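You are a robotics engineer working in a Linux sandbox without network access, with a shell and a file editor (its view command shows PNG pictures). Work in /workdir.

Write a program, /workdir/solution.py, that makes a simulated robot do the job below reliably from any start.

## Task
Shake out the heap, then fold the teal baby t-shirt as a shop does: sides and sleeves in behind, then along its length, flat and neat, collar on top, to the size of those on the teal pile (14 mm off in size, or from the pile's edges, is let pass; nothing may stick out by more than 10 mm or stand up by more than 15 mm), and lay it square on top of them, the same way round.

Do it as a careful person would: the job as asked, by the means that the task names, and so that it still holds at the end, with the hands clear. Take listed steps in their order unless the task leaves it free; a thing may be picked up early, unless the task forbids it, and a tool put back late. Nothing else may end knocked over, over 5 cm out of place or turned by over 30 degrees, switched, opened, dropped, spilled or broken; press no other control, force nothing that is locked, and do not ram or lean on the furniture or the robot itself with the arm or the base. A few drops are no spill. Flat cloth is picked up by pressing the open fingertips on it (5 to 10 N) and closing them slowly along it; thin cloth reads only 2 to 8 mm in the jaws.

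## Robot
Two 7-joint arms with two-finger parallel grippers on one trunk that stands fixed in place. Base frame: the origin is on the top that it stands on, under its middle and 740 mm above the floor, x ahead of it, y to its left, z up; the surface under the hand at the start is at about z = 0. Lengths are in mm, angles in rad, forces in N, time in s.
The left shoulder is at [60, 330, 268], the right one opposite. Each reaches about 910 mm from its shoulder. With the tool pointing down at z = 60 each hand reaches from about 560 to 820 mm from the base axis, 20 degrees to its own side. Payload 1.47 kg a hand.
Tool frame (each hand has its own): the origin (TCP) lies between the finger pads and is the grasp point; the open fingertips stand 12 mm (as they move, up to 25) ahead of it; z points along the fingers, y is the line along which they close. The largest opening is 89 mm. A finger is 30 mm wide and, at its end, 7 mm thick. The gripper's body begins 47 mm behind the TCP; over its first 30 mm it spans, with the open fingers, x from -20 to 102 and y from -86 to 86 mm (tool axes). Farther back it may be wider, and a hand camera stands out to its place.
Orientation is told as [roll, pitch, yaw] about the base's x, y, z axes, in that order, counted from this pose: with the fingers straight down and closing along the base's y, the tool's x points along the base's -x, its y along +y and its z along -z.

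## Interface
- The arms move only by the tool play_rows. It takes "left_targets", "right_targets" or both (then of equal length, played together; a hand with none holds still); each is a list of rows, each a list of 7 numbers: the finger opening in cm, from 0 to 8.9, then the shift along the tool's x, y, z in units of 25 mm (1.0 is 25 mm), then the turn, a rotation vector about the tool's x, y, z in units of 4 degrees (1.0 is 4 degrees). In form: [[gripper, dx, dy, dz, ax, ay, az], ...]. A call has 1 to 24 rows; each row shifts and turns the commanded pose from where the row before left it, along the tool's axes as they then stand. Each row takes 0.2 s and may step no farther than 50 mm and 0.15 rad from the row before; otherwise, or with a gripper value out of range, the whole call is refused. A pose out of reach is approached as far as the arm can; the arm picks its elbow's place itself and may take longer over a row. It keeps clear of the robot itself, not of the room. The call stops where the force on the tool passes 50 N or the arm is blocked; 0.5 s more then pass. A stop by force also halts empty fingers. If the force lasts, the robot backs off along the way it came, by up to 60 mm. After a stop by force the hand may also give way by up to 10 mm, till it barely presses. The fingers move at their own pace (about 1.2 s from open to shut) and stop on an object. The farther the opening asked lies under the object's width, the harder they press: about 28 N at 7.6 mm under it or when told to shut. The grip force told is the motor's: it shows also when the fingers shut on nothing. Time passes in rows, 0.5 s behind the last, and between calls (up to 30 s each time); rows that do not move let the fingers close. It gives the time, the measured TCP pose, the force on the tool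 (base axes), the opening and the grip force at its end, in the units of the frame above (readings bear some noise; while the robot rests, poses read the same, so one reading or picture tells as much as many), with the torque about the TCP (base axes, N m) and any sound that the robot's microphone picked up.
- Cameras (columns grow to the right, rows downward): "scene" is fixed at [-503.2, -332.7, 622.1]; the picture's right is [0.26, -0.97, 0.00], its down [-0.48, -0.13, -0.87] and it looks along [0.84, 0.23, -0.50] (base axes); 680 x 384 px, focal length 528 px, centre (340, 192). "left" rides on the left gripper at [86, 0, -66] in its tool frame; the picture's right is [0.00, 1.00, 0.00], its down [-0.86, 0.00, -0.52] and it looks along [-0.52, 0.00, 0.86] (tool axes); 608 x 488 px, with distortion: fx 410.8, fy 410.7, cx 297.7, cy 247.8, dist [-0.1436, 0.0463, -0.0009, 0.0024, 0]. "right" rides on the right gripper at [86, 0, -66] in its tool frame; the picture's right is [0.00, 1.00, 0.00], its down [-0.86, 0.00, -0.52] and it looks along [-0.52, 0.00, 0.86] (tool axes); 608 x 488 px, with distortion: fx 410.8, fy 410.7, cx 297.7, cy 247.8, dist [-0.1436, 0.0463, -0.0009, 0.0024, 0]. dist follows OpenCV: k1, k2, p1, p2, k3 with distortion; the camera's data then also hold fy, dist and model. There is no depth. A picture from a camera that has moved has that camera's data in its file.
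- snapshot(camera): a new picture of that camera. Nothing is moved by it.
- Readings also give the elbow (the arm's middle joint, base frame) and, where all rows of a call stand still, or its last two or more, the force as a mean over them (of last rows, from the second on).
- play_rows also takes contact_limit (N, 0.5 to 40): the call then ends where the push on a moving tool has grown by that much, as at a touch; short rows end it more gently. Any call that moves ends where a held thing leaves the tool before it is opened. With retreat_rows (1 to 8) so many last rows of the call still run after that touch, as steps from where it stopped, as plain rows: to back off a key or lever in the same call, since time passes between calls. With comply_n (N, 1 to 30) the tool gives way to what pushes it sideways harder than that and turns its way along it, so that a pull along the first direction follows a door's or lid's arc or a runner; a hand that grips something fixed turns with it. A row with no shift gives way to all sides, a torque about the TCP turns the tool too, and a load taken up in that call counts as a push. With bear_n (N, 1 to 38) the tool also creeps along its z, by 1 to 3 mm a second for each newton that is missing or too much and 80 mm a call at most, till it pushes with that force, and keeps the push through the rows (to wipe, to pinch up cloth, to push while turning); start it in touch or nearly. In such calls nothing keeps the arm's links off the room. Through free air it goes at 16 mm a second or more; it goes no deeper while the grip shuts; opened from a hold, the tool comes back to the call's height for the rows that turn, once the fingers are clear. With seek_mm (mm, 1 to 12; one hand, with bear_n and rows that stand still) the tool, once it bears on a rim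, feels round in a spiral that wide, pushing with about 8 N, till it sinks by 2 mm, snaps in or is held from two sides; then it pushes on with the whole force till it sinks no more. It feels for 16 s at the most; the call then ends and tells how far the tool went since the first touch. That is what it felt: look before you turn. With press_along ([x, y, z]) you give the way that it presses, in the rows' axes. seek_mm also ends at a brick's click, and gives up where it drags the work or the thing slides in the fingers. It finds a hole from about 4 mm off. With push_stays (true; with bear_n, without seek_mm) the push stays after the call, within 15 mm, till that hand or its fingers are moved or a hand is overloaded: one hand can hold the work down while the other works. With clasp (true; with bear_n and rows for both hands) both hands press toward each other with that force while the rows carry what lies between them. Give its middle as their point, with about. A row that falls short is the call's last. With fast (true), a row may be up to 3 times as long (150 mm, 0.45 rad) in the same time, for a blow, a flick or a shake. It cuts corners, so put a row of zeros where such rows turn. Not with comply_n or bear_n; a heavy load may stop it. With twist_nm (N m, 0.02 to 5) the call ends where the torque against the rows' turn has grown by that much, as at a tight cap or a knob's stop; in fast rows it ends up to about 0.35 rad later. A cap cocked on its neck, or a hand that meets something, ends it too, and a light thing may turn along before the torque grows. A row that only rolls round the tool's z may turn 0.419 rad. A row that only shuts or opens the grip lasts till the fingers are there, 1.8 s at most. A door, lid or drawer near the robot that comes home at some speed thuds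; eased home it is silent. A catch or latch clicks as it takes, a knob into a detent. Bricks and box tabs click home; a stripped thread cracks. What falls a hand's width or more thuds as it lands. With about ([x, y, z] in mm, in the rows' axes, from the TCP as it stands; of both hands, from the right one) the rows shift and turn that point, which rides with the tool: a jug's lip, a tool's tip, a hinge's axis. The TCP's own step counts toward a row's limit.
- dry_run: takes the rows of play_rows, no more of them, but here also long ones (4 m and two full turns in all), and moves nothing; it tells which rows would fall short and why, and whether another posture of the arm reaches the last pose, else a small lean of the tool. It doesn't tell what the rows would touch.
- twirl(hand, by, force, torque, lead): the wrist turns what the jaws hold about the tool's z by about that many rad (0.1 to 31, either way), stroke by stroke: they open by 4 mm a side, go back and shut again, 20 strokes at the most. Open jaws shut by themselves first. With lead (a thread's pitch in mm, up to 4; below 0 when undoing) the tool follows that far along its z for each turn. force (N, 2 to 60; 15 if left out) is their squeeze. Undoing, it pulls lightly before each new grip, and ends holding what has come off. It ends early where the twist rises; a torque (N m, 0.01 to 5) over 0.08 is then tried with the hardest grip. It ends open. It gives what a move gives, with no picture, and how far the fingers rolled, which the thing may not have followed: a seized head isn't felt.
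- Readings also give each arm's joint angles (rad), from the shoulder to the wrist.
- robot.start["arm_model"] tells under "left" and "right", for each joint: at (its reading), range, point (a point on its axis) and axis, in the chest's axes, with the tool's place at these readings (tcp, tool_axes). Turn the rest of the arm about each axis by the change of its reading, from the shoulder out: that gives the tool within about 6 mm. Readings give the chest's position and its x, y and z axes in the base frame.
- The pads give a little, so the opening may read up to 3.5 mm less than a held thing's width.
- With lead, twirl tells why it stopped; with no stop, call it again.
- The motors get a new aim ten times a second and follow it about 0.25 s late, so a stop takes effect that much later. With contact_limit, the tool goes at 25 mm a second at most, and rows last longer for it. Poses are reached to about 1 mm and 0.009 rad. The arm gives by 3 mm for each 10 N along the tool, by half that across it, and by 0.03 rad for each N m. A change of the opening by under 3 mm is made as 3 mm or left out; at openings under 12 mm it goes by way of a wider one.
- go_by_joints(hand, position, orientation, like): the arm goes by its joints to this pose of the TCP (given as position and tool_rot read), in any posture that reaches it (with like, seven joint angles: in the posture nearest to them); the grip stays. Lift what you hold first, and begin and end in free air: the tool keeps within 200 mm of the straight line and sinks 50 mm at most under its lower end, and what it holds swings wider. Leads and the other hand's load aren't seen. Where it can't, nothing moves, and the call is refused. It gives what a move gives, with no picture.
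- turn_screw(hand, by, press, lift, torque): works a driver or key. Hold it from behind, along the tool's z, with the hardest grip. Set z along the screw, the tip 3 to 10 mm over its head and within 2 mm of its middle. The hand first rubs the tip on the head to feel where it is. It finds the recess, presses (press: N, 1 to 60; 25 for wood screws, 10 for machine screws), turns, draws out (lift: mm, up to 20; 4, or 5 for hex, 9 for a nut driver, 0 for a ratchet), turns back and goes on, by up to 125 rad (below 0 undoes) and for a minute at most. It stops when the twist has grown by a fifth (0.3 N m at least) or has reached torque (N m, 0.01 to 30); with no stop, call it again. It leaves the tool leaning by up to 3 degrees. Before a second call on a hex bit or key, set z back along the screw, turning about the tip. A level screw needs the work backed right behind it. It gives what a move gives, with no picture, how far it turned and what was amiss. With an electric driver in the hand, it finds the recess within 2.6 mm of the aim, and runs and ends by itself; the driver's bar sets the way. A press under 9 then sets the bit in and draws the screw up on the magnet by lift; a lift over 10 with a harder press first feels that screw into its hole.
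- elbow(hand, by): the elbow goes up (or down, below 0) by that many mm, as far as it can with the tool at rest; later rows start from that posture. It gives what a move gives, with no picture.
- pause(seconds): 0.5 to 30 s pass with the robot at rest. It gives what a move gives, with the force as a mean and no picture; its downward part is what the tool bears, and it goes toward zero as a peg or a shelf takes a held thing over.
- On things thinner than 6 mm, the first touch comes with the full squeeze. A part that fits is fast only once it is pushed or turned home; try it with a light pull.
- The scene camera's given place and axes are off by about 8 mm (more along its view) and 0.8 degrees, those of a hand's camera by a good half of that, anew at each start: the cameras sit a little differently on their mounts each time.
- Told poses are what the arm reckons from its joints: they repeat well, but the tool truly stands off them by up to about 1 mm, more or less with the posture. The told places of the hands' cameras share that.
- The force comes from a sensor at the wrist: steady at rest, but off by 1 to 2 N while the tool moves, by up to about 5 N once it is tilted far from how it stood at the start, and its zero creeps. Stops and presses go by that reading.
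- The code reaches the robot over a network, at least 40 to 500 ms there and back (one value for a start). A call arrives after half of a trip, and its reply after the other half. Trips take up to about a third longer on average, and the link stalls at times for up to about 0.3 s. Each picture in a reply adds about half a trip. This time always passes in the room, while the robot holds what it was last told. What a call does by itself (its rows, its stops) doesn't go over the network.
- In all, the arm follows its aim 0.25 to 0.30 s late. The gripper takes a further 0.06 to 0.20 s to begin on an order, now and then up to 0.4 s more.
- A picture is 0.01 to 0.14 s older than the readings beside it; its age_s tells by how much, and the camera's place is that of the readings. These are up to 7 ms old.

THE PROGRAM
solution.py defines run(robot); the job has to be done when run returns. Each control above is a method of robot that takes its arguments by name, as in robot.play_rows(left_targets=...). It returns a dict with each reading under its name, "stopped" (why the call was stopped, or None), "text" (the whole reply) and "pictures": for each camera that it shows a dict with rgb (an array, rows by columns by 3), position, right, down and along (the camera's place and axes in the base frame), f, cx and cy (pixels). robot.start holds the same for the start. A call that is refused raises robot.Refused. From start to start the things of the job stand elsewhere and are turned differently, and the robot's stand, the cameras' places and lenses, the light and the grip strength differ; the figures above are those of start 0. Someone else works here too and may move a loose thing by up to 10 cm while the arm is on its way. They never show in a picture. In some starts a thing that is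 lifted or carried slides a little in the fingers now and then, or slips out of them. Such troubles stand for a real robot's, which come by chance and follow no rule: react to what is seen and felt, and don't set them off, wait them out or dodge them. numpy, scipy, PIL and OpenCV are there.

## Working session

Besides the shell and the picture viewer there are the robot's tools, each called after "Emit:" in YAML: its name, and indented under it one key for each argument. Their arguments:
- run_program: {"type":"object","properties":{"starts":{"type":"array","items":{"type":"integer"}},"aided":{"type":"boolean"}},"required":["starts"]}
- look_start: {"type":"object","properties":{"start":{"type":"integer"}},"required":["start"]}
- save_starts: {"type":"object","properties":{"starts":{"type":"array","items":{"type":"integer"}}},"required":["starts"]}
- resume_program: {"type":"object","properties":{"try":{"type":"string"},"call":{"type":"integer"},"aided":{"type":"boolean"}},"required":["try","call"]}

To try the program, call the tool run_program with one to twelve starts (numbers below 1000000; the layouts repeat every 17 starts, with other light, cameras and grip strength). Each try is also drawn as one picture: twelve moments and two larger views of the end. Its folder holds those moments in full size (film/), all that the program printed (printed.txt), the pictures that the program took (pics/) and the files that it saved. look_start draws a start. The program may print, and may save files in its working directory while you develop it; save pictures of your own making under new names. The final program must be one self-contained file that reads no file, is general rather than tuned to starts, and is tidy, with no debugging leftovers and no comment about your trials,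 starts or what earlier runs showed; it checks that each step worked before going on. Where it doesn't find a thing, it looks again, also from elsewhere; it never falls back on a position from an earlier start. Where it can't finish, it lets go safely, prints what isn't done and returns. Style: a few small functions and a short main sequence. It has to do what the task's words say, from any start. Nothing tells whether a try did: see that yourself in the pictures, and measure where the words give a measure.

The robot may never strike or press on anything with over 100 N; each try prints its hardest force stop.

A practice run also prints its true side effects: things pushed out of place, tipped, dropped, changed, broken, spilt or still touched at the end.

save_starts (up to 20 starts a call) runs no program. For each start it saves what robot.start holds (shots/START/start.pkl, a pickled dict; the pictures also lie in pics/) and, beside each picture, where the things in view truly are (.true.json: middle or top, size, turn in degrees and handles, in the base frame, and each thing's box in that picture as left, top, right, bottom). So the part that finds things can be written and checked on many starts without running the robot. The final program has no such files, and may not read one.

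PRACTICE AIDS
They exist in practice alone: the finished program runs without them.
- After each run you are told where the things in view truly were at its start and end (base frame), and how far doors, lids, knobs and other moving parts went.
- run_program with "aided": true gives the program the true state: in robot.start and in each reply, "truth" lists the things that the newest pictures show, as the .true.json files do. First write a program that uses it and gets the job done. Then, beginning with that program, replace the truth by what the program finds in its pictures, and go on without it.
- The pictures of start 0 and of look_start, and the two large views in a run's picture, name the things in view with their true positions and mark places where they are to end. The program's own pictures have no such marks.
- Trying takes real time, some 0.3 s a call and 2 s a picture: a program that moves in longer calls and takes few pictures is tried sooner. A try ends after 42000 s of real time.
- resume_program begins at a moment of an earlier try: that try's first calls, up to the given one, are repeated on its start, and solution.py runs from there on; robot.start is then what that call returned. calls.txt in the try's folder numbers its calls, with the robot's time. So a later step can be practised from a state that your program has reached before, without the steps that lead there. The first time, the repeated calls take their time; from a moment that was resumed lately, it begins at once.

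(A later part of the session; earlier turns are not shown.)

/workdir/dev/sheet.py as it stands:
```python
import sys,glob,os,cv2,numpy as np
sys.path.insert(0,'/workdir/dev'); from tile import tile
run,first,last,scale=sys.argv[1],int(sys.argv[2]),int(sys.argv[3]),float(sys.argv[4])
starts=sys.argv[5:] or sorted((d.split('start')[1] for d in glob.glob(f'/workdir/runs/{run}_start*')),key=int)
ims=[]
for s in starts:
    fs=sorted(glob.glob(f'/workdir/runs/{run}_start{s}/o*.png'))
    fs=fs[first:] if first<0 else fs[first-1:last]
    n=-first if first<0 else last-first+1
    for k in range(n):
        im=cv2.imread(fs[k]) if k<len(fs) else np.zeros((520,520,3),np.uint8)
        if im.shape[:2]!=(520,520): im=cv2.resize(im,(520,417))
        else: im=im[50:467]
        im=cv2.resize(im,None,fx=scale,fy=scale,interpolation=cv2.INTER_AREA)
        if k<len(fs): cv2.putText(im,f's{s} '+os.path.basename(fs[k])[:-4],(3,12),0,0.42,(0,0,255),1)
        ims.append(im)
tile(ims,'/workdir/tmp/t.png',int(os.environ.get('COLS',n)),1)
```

Emit:
run_program:
  starts: [0,1,3,4,5,6,7,8,9,10,11,12]
  aided: true

```text
start 0: the program ran to its end; ended at 287 s after 117 calls; force stops 0; side effects: none; picture: runs/022_start0/film.png
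truly, at the start (base frame, mm): teal baby t-shirt middle [133.0, -106.0, 32.0], its own corners (two of the hem, then the upper outer ends) [[86.0, -141.0, 2.0], [119.0, -129.0, 2.0], [216.0, -157.0, 5.0], [98.0, -33.0, 6.0]], the middle of its top edge [217.0, -61.0, 8.0], 23% lying open; box leaflet middle [537.0, 180.0, 133.0], turned -90.0 degrees; purple washcloth middle [469.0, -359.0, 28.0], its own corners [[479.0, -351.0, 11.0], [563.0, -323.0, 19.0], [568.0, -302.0, 27.0], [359.0, -298.0, 27.0]], 25% lying open; small wicker basket middle [463.0, -350.0, 35.0], turned -90.0 degrees; folded baby t-shirt middle [245.0, -573.0, 30.0], turned -99.0 degrees; filler leaflet middle [537.0, -670.0, 133.0], turned -90.0 degrees; folded baby t-shirt middle [253.0, -578.0, 10.0], turned -101.0 degrees
truly, at the end (base frame, mm): teal baby t-shirt middle [345.0, -22.0, 15.0], its own corners (two of the hem, then the upper outer ends) [[327.0, 151.0, 2.0], [287.0, 59.0, 2.0], [378.0, -177.0, 9.0], [274.0, -5.0, 1.0]], the middle of its top edge [358.0, -126.0, 2.0], 40% lying open; box leaflet middle [537.0, 180.0, 133.0], turned -90.0 degrees; small wicker basket middle [463.0, -350.0, 35.0], turned -90.0 degrees; purple washcloth middle [469.0, -359.0, 28.0], its own corners [[479.0, -351.0, 11.0], [563.0, -323.0, 19.0], [568.0, -302.0, 27.0], [359.0, -298.0, 27.0]], 25% lying open; folded baby t-shirt middle [253.0, -578.0, 10.0], turned -101.0 degrees; folded baby t-shirt middle [245.0, -573.0, 30.0], turned -99.0 degrees
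SETBACK the shirt would not spread out flat
t 287.0 real 2386

start 1: the program ran to its end; ended at 296 s after 109 calls; force stops 0; side effects: none; picture: runs/022_start1/film.png
truly, at the start (base frame, mm): teal baby t-shirt middle [133.0, -106.0, 32.0], its own corners (two of the hem, then the upper outer ends) [[86.0, -141.0, 2.0], [119.0, -129.0, 2.0], [216.0, -157.0, 5.0], [98.0, -33.0, 6.0]], the middle of its top edge [217.0, -61.0, 8.0], 23% lying open; purple washcloth middle [469.0, -359.0, 28.0], its own corners [[479.0, -351.0, 11.0], [563.0, -323.0, 19.0], [568.0, -302.0, 27.0], [359.0, -298.0, 27.0]], 25% lying open; small wicker basket middle [463.0, -350.0, 35.0], turned -90.0 degrees; box leaflet middle [537.0, 180.0, 133.0], turned -90.0 degrees; filler leaflet middle [537.0, -670.0, 133.0], turned -90.0 degrees; folded baby t-shirt middle [184.0, -528.0, 30.0], turned -63.0 degrees; folded baby t-shirt middle [189.0, -517.0, 10.0], turned -66.0 degrees
truly, at the end (base frame, mm): teal baby t-shirt middle [320.0, -53.0, 12.0], its own corners (two of the hem, then the upper outer ends) [[306.0, 74.0, 2.0], [318.0, 65.0, 11.0], [392.0, -164.0, 1.0], [378.0, -164.0, 12.0]], the middle of its top edge [195.0, -155.0, 2.0], 42% lying open; small wicker basket middle [463.0, -350.0, 35.0], turned -90.0 degrees; purple washcloth middle [469.0, -359.0, 28.0], its own corners [[479.0, -351.0, 11.0], [563.0, -323.0, 19.0], [568.0, -302.0, 27.0], [359.0, -298.0, 27.0]], 25% lying open; box leaflet middle [537.0, 180.0, 133.0], turned -90.0 degrees; folded baby t-shirt middle [184.0, -528.0, 30.0], turned -63.0 degrees; folded baby t-shirt middle [189.0, -517.0, 10.0], turned -66.0 degrees
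SETBACK the left hand fell short by 166 mm
t 296.1 real 2308

start 3: the program ran to its end; ended at 208 s after 83 calls; force stops 0; side effects: none; picture: runs/022_start3/film.png
truly, at the start (base frame, mm): teal baby t-shirt middle [133.0, -106.0, 32.0], its own corners (two of the hem, then the upper outer ends) [[86.0, -142.0, 2.0], [119.0, -129.0, 2.0], [216.0, -157.0, 5.0], [98.0, -33.0, 6.0]], the middle of its top edge [217.0, -61.0, 8.0], 23% lying open; purple washcloth middle [469.0, -359.0, 28.0], its own corners [[479.0, -351.0, 11.0], [563.0, -323.0, 19.0], [568.0, -302.0, 27.0], [359.0, -298.0, 27.0]], 25% lying open; small wicker basket middle [463.0, -350.0, 35.0], turned -90.0 degrees; filler leaflet middle [537.0, -670.0, 133.0], turned -90.0 degrees; box leaflet middle [537.0, 180.0, 133.0], turned -90.0 degrees; folded baby t-shirt middle [178.0, -530.0, 30.0], turned -107.0 degrees; folded baby t-shirt middle [186.0, -537.0, 10.0], turned -109.0 degrees
truly, at the end (base frame, mm): teal baby t-shirt middle [254.0, -13.0, 8.0], its own corners (two of the hem, then the upper outer ends) [[424.0, 63.0, 6.0], [413.0, -65.0, 8.0], [207.0, -76.0, 32.0], [174.0, -30.0, 12.0]], the middle of its top edge [94.0, -29.0, 2.0], 58% lying open; box leaflet middle [537.0, 180.0, 133.0], turned -90.0 degrees; folded baby t-shirt middle [178.0, -530.0, 30.0], turned -107.0 degrees; folded baby t-shirt middle [186.0, -537.0, 10.0], turned -109.0 degrees; purple washcloth middle [469.0, -359.0, 28.0], its own corners [[479.0, -351.0, 11.0], [563.0, -323.0, 19.0], [568.0, -302.0, 27.0], [359.0, -298.0, 27.0]], 25% lying open; small wicker basket middle [463.0, -350.0, 35.0], turned -90.0 degrees; filler leaflet middle [537.0, -670.0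, 133.0], turned -90.0 degrees
SETBACK there is no cloth in the jaws
t 207.7 real 1565

start 4: the program ran to its end; ended at 230 s after 97 calls; force stops 0; side effects: none; picture: runs/022_start4/film.png
truly, at the start (base frame, mm): teal baby t-shirt middle [133.0, -106.0, 32.0], its own corners (two of the hem, then the upper outer ends) [[86.0, -141.0, 2.0], [119.0, -129.0, 2.0], [216.0, -157.0, 5.0], [98.0, -33.0, 6.0]], the middle of its top edge [217.0, -61.0, 8.0], 23% lying open; box leaflet middle [537.0, 180.0, 133.0], turned -90.0 degrees; filler leaflet middle [537.0, -670.0, 133.0], turned -90.0 degrees; folded baby t-shirt middle [218.0, -594.0, 30.0], turned -111.0 degrees; folded baby t-shirt middle [226.0, -598.0, 10.0], turned -113.0 degrees; purple washcloth middle [469.0, -359.0, 28.0], its own corners [[479.0, -351.0, 11.0], [563.0, -323.0, 19.0], [568.0, -302.0, 27.0], [359.0, -298.0, 27.0]], 25% lying open; small wicker basket middle [463.0, -350.0, 35.0], turned -90.0 degrees
truly, at the end (base frame, mm): teal baby t-shirt middle [225.0, 14.0, 7.0], its own corners (two of the hem, then the upper outer ends) [[384.0, 134.0, 2.0], [402.0, -99.0, 8.0], [198.0, -19.0, 15.0], [162.0, 180.0, 10.0]], the middle of its top edge [72.0, -8.0, 2.0], 81% lying open; box leaflet middle [537.0, 180.0, 133.0], turned -90.0 degrees
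SETBACK the right hand fell short by 93 mm
t 229.6 real 1909

start 5: the program ran to its end; ended at 163 s after 69 calls; force stops 0; side effects: none; picture: runs/022_start5/film.png
truly, at the start (base frame, mm): teal baby t-shirt middle [133.0, -106.0, 32.0], its own corners (two of the hem, then the upper outer ends) [[86.0, -141.0, 2.0], [119.0, -129.0, 2.0], [216.0, -157.0, 5.0], [98.0, -33.0, 6.0]], the middle of its top edge [217.0, -61.0, 8.0], 23% lying open; filler leaflet middle [537.0, -670.0, 133.0], turned -90.0 degrees; folded baby t-shirt middle [179.0, -545.0, 30.0], turned -118.0 degrees; purple washcloth middle [469.0, -359.0, 28.0], its own corners [[479.0, -351.0, 11.0], [563.0, -323.0, 19.0], [568.0, -302.0, 27.0], [359.0, -298.0, 27.0]], 25% lying open; small wicker basket middle [463.0, -350.0, 35.0], turned -90.0 degrees; folded baby t-shirt middle [187.0, -547.0, 10.0], turned -120.0 degrees; box leaflet middle [537.0, 180.0, 133.0], turned -90.0 degrees
truly, at the end (base frame, mm): teal baby t-shirt middle [267.0, -2.0, 10.0], its own corners (two of the hem, then the upper outer ends) [[278.0, -107.0, 12.0], [284.0, -129.0, 2.0], [167.0, -82.0, 1.0], [389.0, 161.0, 12.0]], the middle of its top edge [198.0, 99.0, 3.0], 62% lying open; purple washcloth middle [469.0, -359.0, 28.0], its own corners [[479.0, -351.0, 11.0], [563.0, -323.0, 19.0], [568.0, -302.0, 27.0], [359.0, -298.0, 27.0]], 25% lying open; small wicker basket middle [463.0, -350.0, 35.0], turned -90.0 degrees; folded baby t-shirt middle [179.0, -545.0, 30.0], turned -118.0 degrees; folded baby t-shirt middle [187.0, -547.0, 10.0], turned -120.0 degrees
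SETBACK the left hand fell short by 85 mm
t 162.7 real 1362

start 6: the program ran to its end; ended at 200 s after 82 calls; force stops 1, the hardest at 59 N; side effects: none; picture: runs/022_start6/film.png
truly, at the start (base frame, mm): teal baby t-shirt middle [133.0, -106.0, 32.0], its own corners (two of the hem, then the upper outer ends) [[86.0, -142.0, 2.0], [119.0, -129.0, 2.0], [216.0, -157.0, 5.0], [98.0, -33.0, 6.0]], the middle of its top edge [217.0, -61.0, 8.0], 23% lying open; folded baby t-shirt middle [202.0, -480.0, 30.0], turned -96.0 degrees; purple washcloth middle [469.0, -359.0, 28.0], its own corners [[479.0, -351.0, 11.0], [563.0, -323.0, 19.0], [568.0, -302.0, 27.0], [359.0, -298.0, 27.0]], 25% lying open; small wicker basket middle [463.0, -350.0, 35.0], turned -90.0 degrees; folded baby t-shirt middle [210.0, -483.0, 10.0], turned -99.0 degrees; box leaflet middle [537.0, 180.0, 133.0], turned -90.0 degrees; filler leaflet middle [537.0, -670.0, 133.0], turned -90.0 degrees
truly, at the end (base frame, mm): teal baby t-shirt middle [249.0, 11.0, 5.0], its own corners (two of the hem, then the upper outer ends) [[414.0, 122.0, 17.0], [423.0, -49.0, 19.0], [175.0, 2.0, 16.0], [165.0, 183.0, 8.0]], the middle of its top edge [90.0, -15.0, 2.0], 79% lying open; box leaflet middle [537.0, 180.0, 133.0], turned -90.0 degrees
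SETBACK stopped in row 3 (right hand): the force on the tool passed its limit at 59 N (the readings are from after the stop) (hand on the other arm); the commanded pose is now the measured one
t 200.1 real 1632

start 7: the program ran to its end; ended at 194 s after 80 calls; force stops 0; side effects: baby tee is still touched; picture: runs/022_start7/film.png
truly, at the start (base frame, mm): teal baby t-shirt middle [133.0, -106.0, 32.0], its own corners (two of the hem, then the upper outer ends) [[86.0, -141.0, 2.0], [119.0, -129.0, 2.0], [216.0, -157.0, 5.0], [98.0, -33.0, 6.0]], the middle of its top edge [217.0, -61.0, 8.0], 23% lying open; filler leaflet middle [537.0, -670.0, 133.0], turned -90.0 degrees; purple washcloth middle [469.0, -359.0, 28.0], its own corners [[479.0, -351.0, 11.0], [563.0, -323.0, 19.0], [568.0, -302.0, 27.0], [359.0, -298.0, 27.0]], 25% lying open; small wicker basket middle [463.0, -350.0, 35.0], turned -90.0 degrees; box leaflet middle [537.0, 180.0, 133.0], turned -90.0 degrees; folded baby t-shirt middle [167.0, -495.0, 30.0], turned -109.0 degrees; folded baby t-shirt middle [175.0, -500.0, 10.0], turned -112.0 degrees
truly, at the end (base frame, mm): teal baby t-shirt middle [236.0, 73.0, 228.0], its own corners (two of the hem, then the upper outer ends) [[183.0, 9.0, 53.0], [257.0, 100.0, 104.0], [274.0, 159.0, 301.0], [268.0, 49.0, 125.0]], the middle of its top edge [291.0, 74.0, 339.0], 15% lying open; box leaflet middle [537.0, 180.0, 133.0], turned -90.0 degrees
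SETBACK there is no cloth in the jaws
t 193.5 real 1730

start 8: the program ran to its end; ended at 301 s after 113 calls; force stops 0; side effects: none; picture: runs/022_start8/film.png
truly, at the start (base frame, mm): teal baby t-shirt middle [133.0, -106.0, 32.0], its own corners (two of the hem, then the upper outer ends) [[86.0, -142.0, 2.0], [119.0, -129.0, 2.0], [216.0, -157.0, 5.0], [98.0, -33.0, 6.0]], the middle of its top edge [217.0, -61.0, 8.0], 23% lying open; box leaflet middle [537.0, 180.0, 133.0], turned -90.0 degrees; purple washcloth middle [469.0, -359.0, 28.0], its own corners [[479.0, -351.0, 11.0], [563.0, -323.0, 19.0], [568.0, -302.0, 27.0], [359.0, -298.0, 27.0]], 25% lying open; small wicker basket middle [463.0, -350.0, 35.0], turned -90.0 degrees; folded baby t-shirt middle [191.0, -510.0, 30.0], turned -64.0 degrees; filler leaflet middle [537.0, -670.0, 133.0], turned -90.0 degrees; folded baby t-shirt middle [196.0, -498.0, 10.0], turned -67.0 degrees
truly, at the end (base frame, mm): teal baby t-shirt middle [258.0, 2.0, 5.0], its own corners (two of the hem, then the upper outer ends) [[87.0, -118.0, 7.0], [85.0, 118.0, 8.0], [330.0, 142.0, 1.0], [364.0, -119.0, 17.0]], the middle of its top edge [414.0, -1.0, 2.0], 92% lying open; folded baby t-shirt middle [196.0, -498.0, 10.0], turned -67.0 degrees; folded baby t-shirt middle [191.0, -510.0, 30.0], turned -64.0 degrees; box leaflet middle [537.0, 180.0, 133.0], turned -90.0 degrees
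SETBACK the shirt would not spread out flat
t 301.2 real 2428

start 9: the program ran to its end; ended at 303 s after 114 calls; force stops 0; side effects: none; picture: runs/022_start9/film.png
truly, at the start (base frame, mm): teal baby t-shirt middle [133.0, -106.0, 32.0], its own corners (two of the hem, then the upper outer ends) [[86.0, -142.0, 2.0], [119.0, -129.0, 2.0], [216.0, -157.0, 5.0], [98.0, -33.0, 6.0]], the middle of its top edge [217.0, -61.0, 8.0], 23% lying open; box leaflet middle [537.0, 180.0, 133.0], turned -90.0 degrees; filler leaflet middle [537.0, -670.0, 133.0], turned -90.0 degrees; folded baby t-shirt middle [222.0, -595.0, 30.0], turned -64.0 degrees; purple washcloth middle [469.0, -359.0, 28.0], its own corners [[479.0, -351.0, 11.0], [563.0, -323.0, 19.0], [568.0, -302.0, 27.0], [359.0, -298.0, 27.0]], 25% lying open; small wicker basket middle [463.0, -350.0, 35.0], turned -90.0 degrees; folded baby t-shirt middle [227.0, -583.0, 10.0], turned -67.0 degrees
truly, at the end (base frame, mm): teal baby t-shirt middle [256.0, -2.0, 5.0], its own corners (two of the hem, then the upper outer ends) [[88.0, 124.0, 2.0], [83.0, -123.0, 2.0], [314.0, -150.0, 1.0], [331.0, 138.0, 1.0]], the middle of its top edge [412.0, -5.0, 2.0], 93% lying open; box leaflet middle [537.0, 180.0, 133.0], turned -90.0 degrees
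SETBACK the shirt would not spread out flat
t 303.3 real 2672

start 10: the program ran to its end; ended at 261 s after 111 calls; force stops 0; side effects: none; picture: runs/022_start10/film.png
truly, at the start (base frame, mm): teal baby t-shirt middle [133.0, -106.0, 32.0], its own corners (two of the hem, then the upper outer ends) [[86.0, -142.0, 2.0], [119.0, -129.0, 2.0], [216.0, -157.0, 5.0], [98.0, -33.0, 6.0]], the middle of its top edge [217.0, -61.0, 8.0], 23% lying open; filler leaflet middle [537.0, -670.0, 133.0], turned -90.0 degrees; box leaflet middle [537.0, 180.0, 133.0], turned -90.0 degrees; folded baby t-shirt middle [182.0, -533.0, 30.0], turned -94.0 degrees; folded baby t-shirt middle [191.0, -534.0, 10.0], turned -97.0 degrees; purple washcloth middle [469.0, -359.0, 28.0], its own corners [[479.0, -351.0, 11.0], [563.0, -323.0, 19.0], [568.0, -302.0, 27.0], [359.0, -298.0, 27.0]], 25% lying open; small wicker basket middle [463.0, -350.0, 35.0], turned -90.0 degrees
truly, at the end (base frame, mm): teal baby t-shirt middle [173.0, -527.0, 62.0], its own corners (two of the hem, then the upper outer ends) [[221.0, -501.0, 50.0], [221.0, -517.0, 44.0], [184.0, -528.0, 77.0], [185.0, -508.0, 65.0]], the middle of its top edge [262.0, -537.0, 56.0], 22% lying open; folded baby t-shirt middle [182.0, -533.0, 30.0], turned -94.0 degrees; small wicker basket middle [463.0, -350.0, 35.0], turned -90.0 degrees; purple washcloth middle [469.0, -359.0, 28.0], its own corners [[479.0, -351.0, 11.0], [563.0, -323.0, 19.0], [568.0, -302.0, 27.0], [359.0, -298.0, 27.0]], 25% lying open; folded baby t-shirt middle [191.0, -534.0, 10.0], turned -97.0 degrees; filler leaflet middle [537.0, -670.0, 133.0], turned -90.0 degrees
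t 260.2 real 2055

start 11: the program ran to its end; ended at 179 s after 74 calls; force stops 0; side effects: none; picture: runs/022_start11/film.png
truly, at the start (base frame, mm): teal baby t-shirt middle [133.0, -106.0, 32.0], its own corners (two of the hem, then the upper outer ends) [[86.0, -141.0, 2.0], [119.0, -129.0, 2.0], [216.0, -157.0, 5.0], [98.0, -33.0, 6.0]], the middle of its top edge [217.0, -61.0, 8.0], 23% lying open; box leaflet middle [537.0, 180.0, 133.0], turned -90.0 degrees; filler leaflet middle [537.0, -670.0, 133.0], turned -90.0 degrees; purple washcloth middle [469.0, -359.0, 28.0], its own corners [[479.0, -351.0, 11.0], [563.0, -323.0, 19.0], [568.0, -302.0, 27.0], [359.0, -298.0, 27.0]], 25% lying open; small wicker basket middle [463.0, -350.0, 35.0], turned -90.0 degrees; folded baby t-shirt middle [227.0, -591.0, 30.0], turned -102.0 degrees; folded baby t-shirt middle [235.0, -597.0, 10.0], turned -105.0 degrees
truly, at the end (base frame, mm): teal baby t-shirt middle [269.0, -20.0, 8.0], its own corners (two of the hem, then the upper outer ends) [[103.0, -145.0, 2.0], [97.0, 52.0, 9.0], [309.0, 18.0, 13.0], [309.0, -96.0, 6.0]], the middle of its top edge [423.0, 0.0, 2.0], 69% lying open; folded baby t-shirt middle [227.0, -591.0, 30.0], turned -102.0 degrees; folded baby t-shirt middle [235.0, -597.0, 10.0], turned -105.0 degrees; purple washcloth middle [469.0, -359.0, 28.0], its own corners [[479.0, -351.0, 11.0], [563.0, -323.0, 19.0], [568.0, -302.0, 27.0], [359.0, -298.0, 27.0]], 25% lying open; small wicker basket middle [463.0, -350.0, 35.0], turned -90.0 degrees
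SETBACK there is no room to fold a side in
t 178.8 real 1512

start 12: the program ran to its end; ended at 246 s after 111 calls; force stops 0; side effects: none; picture: runs/022_start12/film.png
truly, at the start (base frame, mm): teal baby t-shirt middle [133.0, -106.0, 32.0], its own corners (two of the hem, then the upper outer ends) [[86.0, -142.0, 2.0], [119.0, -129.0, 2.0], [216.0, -157.0, 5.0], [98.0, -33.0, 6.0]], the middle of its top edge [217.0, -61.0, 8.0], 23% lying open; box leaflet middle [537.0, 180.0, 133.0], turned -90.0 degrees; purple washcloth middle [469.0, -359.0, 28.0], its own corners [[479.0, -351.0, 11.0], [563.0, -323.0, 19.0], [568.0, -302.0, 27.0], [359.0, -298.0, 27.0]], 25% lying open; folded baby t-shirt middle [193.0, -559.0, 30.0], turned -98.0 degrees; filler leaflet middle [537.0, -670.0, 133.0], turned -90.0 degrees; small wicker basket middle [463.0, -350.0, 35.0], turned -90.0 degrees; folded baby t-shirt middle [201.0, -564.0, 10.0], turned -101.0 degrees
truly, at the end (base frame, mm): teal baby t-shirt middle [184.0, -557.0, 59.0], its own corners (two of the hem, then the upper outer ends) [[277.0, -524.0, 42.0], [235.0, -561.0, 41.0], [191.0, -546.0, 61.0], [187.0, -508.0, 47.0]], the middle of its top edge [269.0, -548.0, 67.0], 23% lying open; folded baby t-shirt middle [193.0, -559.0, 30.0], turned -98.0 degrees; small wicker basket middle [463.0, -350.0, 35.0], turned -90.0 degrees; purple washcloth middle [469.0, -359.0, 28.0], its own corners [[479.0, -351.0, 11.0], [563.0, -323.0, 19.0], [568.0, -302.0, 27.0], [359.0, -298.0, 27.0]], 25% lying open; folded baby t-shirt middle [201.0, -564.0, 10.0], turned -101.0 degrees; filler leaflet middle [537.0, -670.0, 133.0], turned -90.0 degrees
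t 245.6 real 2051
```

```bash
cd /workdir
for s in 0 1 3 4 5 6 7 8 9 10 11 12; do echo -n "$s: "; grep -E "^WAY|^FLAT|^packet" runs/022_start$s/log.txt | sed 's/WAY //' | tr '\n' ' ' | cut -c1-200; echo; done; for s in 1 4 5 6 7; do echo "== $s"; tail -4 runs/022_start$s/log.txt | cut -c1-330; done; python3 dev/sheet.py 022 4 12 0.4
```

```text
0: tip tips tips tips tips tip tips tips tips 

1: tip tips tips tips tips tip tips tips tips 

3: tip tips hem hem FLAT 

4: tip tips tips tips hem shoulders FLAT 

5: tip tips tips tips hem 

6: tip tips tips hem hem FLAT 

7: tip tips tips tips hem shoulders 

8: tip tips tips tips hem shoulders tips hem hem 

9: tip tips tips tips tips tip tips tips hem 

10: tip tips hem shoulders FLAT packet [172.26320795 173.4762805 ] 

11: tip tips hem shoulders FLAT 

12: tip tips tips hem FLAT packet [172.75963209 165.78060525] 

== 1
  assign least 12 {'right': [201.0, -148.0, 26.0, 236.0], 'left': [389.0, 136.0, 26.0, 56.0]}
WAY tips
  SETBACK the left hand fell short by 166 mm
  mv t=296.1 real=2308 l cmd[389, 136, 131, 56, 0, 30] got[316, 61, 259] yaw109 w54.7 F[0, 0, 0] r cmd[201, -148, 131, 236, 0, 30] got[289, -294, 239] yaw-153 w55.2 F[0, 0, 1] 
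== 4
edges [[-126.0, 113.0], [-129.0, 119.0], [-127.0, 117.0], [-126.0, 112.0], [-148.0, 104.0], [-188.0, 96.0], [-170.0, 86.0], [-128.0, 73.0]]
  assign least 49 {'right': [170.0, 175.0, 26.0, 184.0]}
  SETBACK the right hand fell short by 93 mm
  mv t=229.6 real=1909 l cmd[260, 460, 340, 180, 0, 89] got[258, 460, 340] yaw180 w89.0 F[0, 0, 0] r cmd[170, 175, 131, 184, 0, 28] got[246, 124, 150] yaw-176 w28.5 F[0, 0, 0] 
== 5
  assign least 10 {'left': [152.0, -93.0, 26.0, 202.0], 'right': [379.0, -147.0, 26.0, 312.0]}
WAY hem
  SETBACK the left hand fell short by 85 mm
  mv t=162.7 real=1362 l cmd[152, -93, 280, 202, 0, 30] got[176, -50, 349] yaw-168 w52.6 F[0, 0, 0] r cmd[379, -147, 280, 312, 0, 30] got[378, -294, 303] yaw-98 w52.6 F[0, 0, 0] 
== 6
  mv t=197.7 real=1630 r cmd[187, 30, 144, 182, 0, 24] got[187, 30, 145] yaw-178 w23.6 F[0, 1, 0] l cmd[401, -33, 141, 2, 0, 24] got[399, -33, 142] yaw2 w23.6 F[0, -1, 0] 
  mv t=198.9 real=1631 l cmd[401, -33, 280, 2, 0, 24] got[400, -33, 279] yaw2 w23.6 F[0, -1, 0] r cmd[187, 30, 280, 182, 0, 24] got[188, 29, 280] yaw-178 w23.6 F[0, 0, -1] 
  SETBACK stopped in row 3 (right hand): the force on the tool passed its limit at 59 N (the readings are from after the stop) (hand on the other arm); the commanded pose is now the measured one
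  mv t=200.1 real=1632 l cmd[260, 460, 340, 180, 0, 89] got[429, 32, 293] yaw27 w43.6 F[0, 0, 0] r cmd[260, -460, 340, 180, 0, 89] got[240, -5, 290] yaw-171 w44.0 F[0, 0, 0] stopped in row 3 (right hand): the force on the tool passed its limit at 59 N (the readings are from after the stop) (hand on the other arm); the commanded 
== 7
  mv t=179.5 real=1607 l cmd[381, 111, 280, 255, 0, 30] got[380, 110, 280] yaw-105 w29.6 F[0, 0, 0] r cmd[382, -89, 280, 105, 0, 30] got[381, -91, 279] yaw105 w29.6 F[0, 0, 0] 
  mv t=181.3 real=1608 l cmd[381, 111, 131, 255, 0, 30] got[379, 111, 130] yaw-105 w29.6 F[0, 0, 0] r cmd[382, -89, 131, 105, 0, 30] got[381, -90, 130] yaw105 w29.6 F[0, 0, 0] 
  mv t=190.8 real=1704 r cmd[382, -89, 25, 105, 0, 0] got[382, -89, 27] yaw105 w0.8 F[-1, 0, 6] l cmd[381, 111, 25, 255, 0, 0] got[381, 111, 27] yaw-105 w4.0 F[-1, 0, 6] 
  mv t=193.5 real=1730 r cmd[254, -102, 414, 105, 0, 0] got[252, -102, 414] yaw105 w0.0 F[1, 0, 0] l cmd[254, 102, 414, 255, 0, 0] got[252, 101, 414] yaw-105 w4.0 F[0, 0, 0] 
```

View /workdir/tmp/t.png

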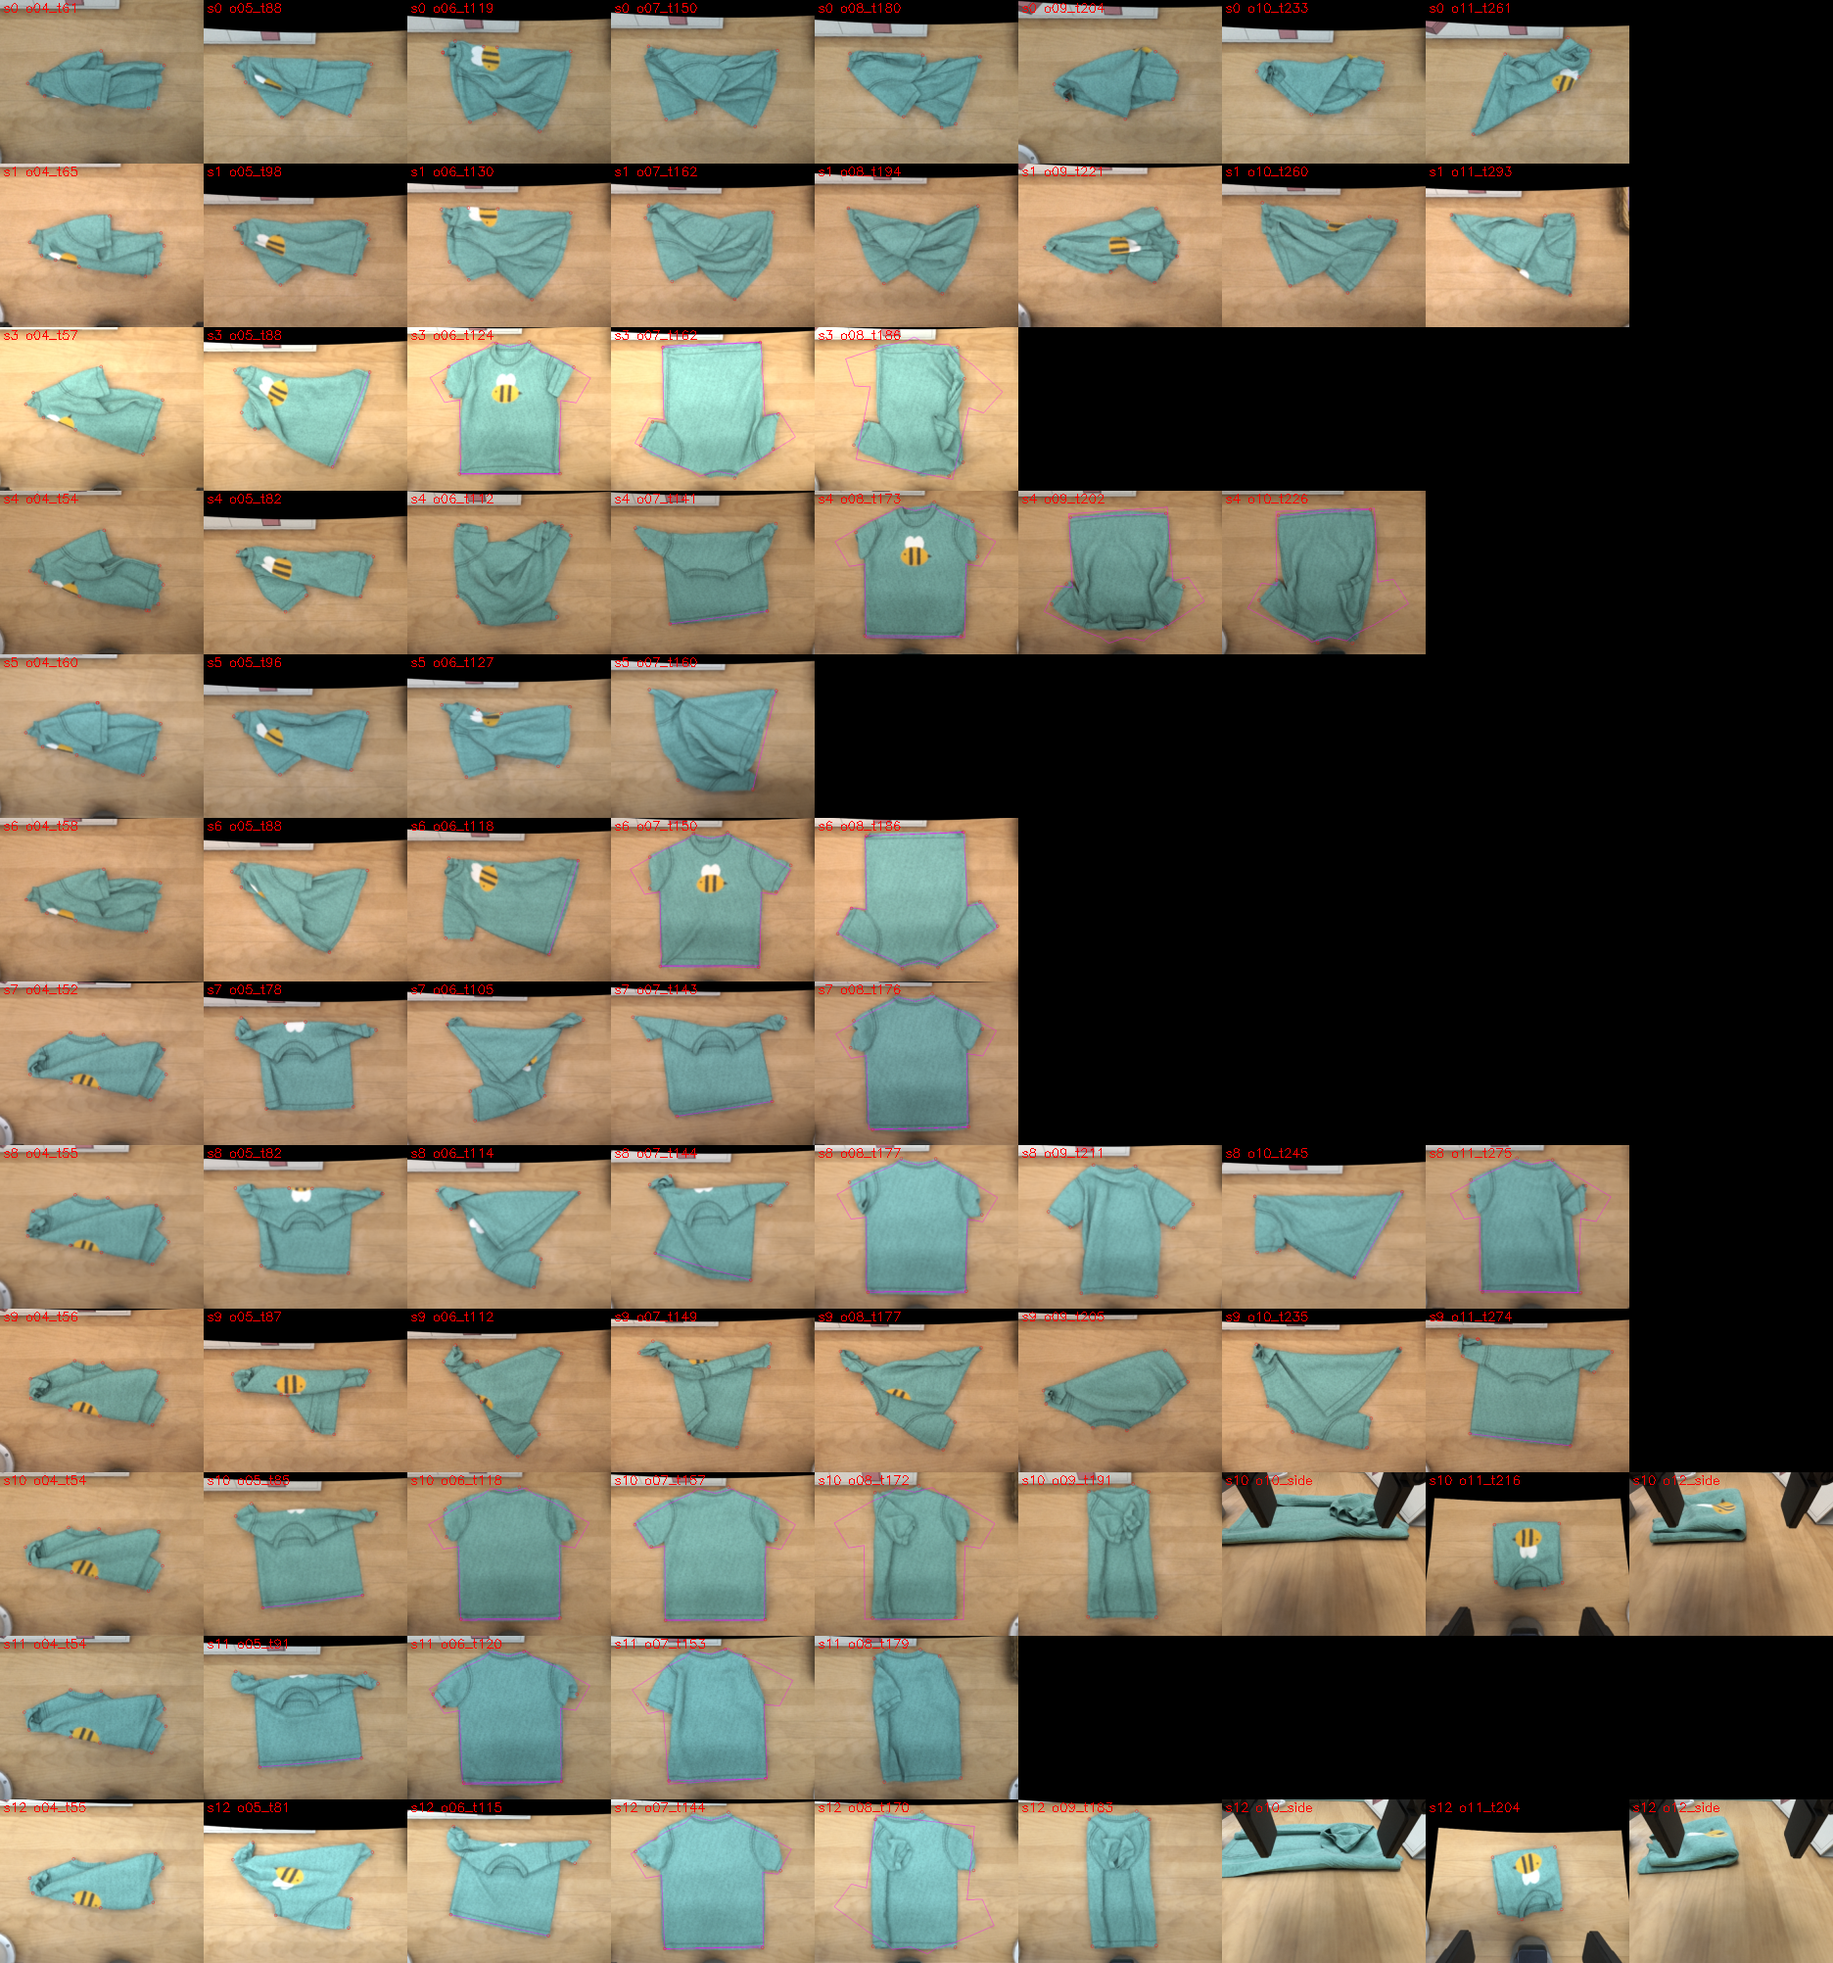

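```bash
cd /workdir; ls; ls dev; wc -l dev/*.py
```

```text
dev
pics
runs
shots
solution.py
start0
tmp
build.sh
data.py
dbg.py
e1.py
e10.py
e11.py
e12.py
e2.py
e3.py
e4.py
e5.py
e6.py
e7.py
e8.py
e9.py
lib0.py
m1.py
m2.py
m3.py
mk.sh
mock.py
names.py
p1_motion.py
p2_vision.py
p3_cell.py
p4_unfold.py
p5_fold.py
p6_stack.py
sheet.py
sheet.sh
showpk.py
smoke.sh
t_cal.py
t_col.py
t_cuff.py
t_flat.py
t_heap.py
t_hem.py
t_hem0.py
t_pile.py
t_plan.py
t_room.py
t_survey.py
tile.py
   16 dev/data.py
   69 dev/dbg.py
   11 dev/e1.py
   19 dev/e10.py
   18 dev/e11.py
   29 dev/e12.py
   19 dev/e2.py
   18 dev/e3.py
   15 dev/e4.py
   33 dev/e5.py
   17 dev/e6.py
   35 dev/e7.py
   22 dev/e8.py
   15 dev/e9.py
  225 dev/lib0.py
   10 dev/m1.py
   19 dev/m2.py
   29 dev/m3.py
   37 dev/mock.py
    9 dev/names.py
  205 dev/p1_motion.py
  244 dev/p2_vision.py
  155 dev/p3_cell.py
  110 dev/p4_unfold.py
   73 dev/p5_fold.py
   53 dev/p6_stack.py
   17 dev/sheet.py
    6 dev/showpk.py
   24 dev/t_cal.py
   13 dev/t_col.py
   15 dev/t_cuff.py
   10 dev/t_flat.py
   17 dev/t_heap.py
   18 dev/t_hem.py
   13 dev/t_hem0.py
   16 dev/t_pile.py
   28 dev/t_plan.py
    8 dev/t_room.py
   12 dev/t_survey.py
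   18 dev/tile.py
 1720 total
```

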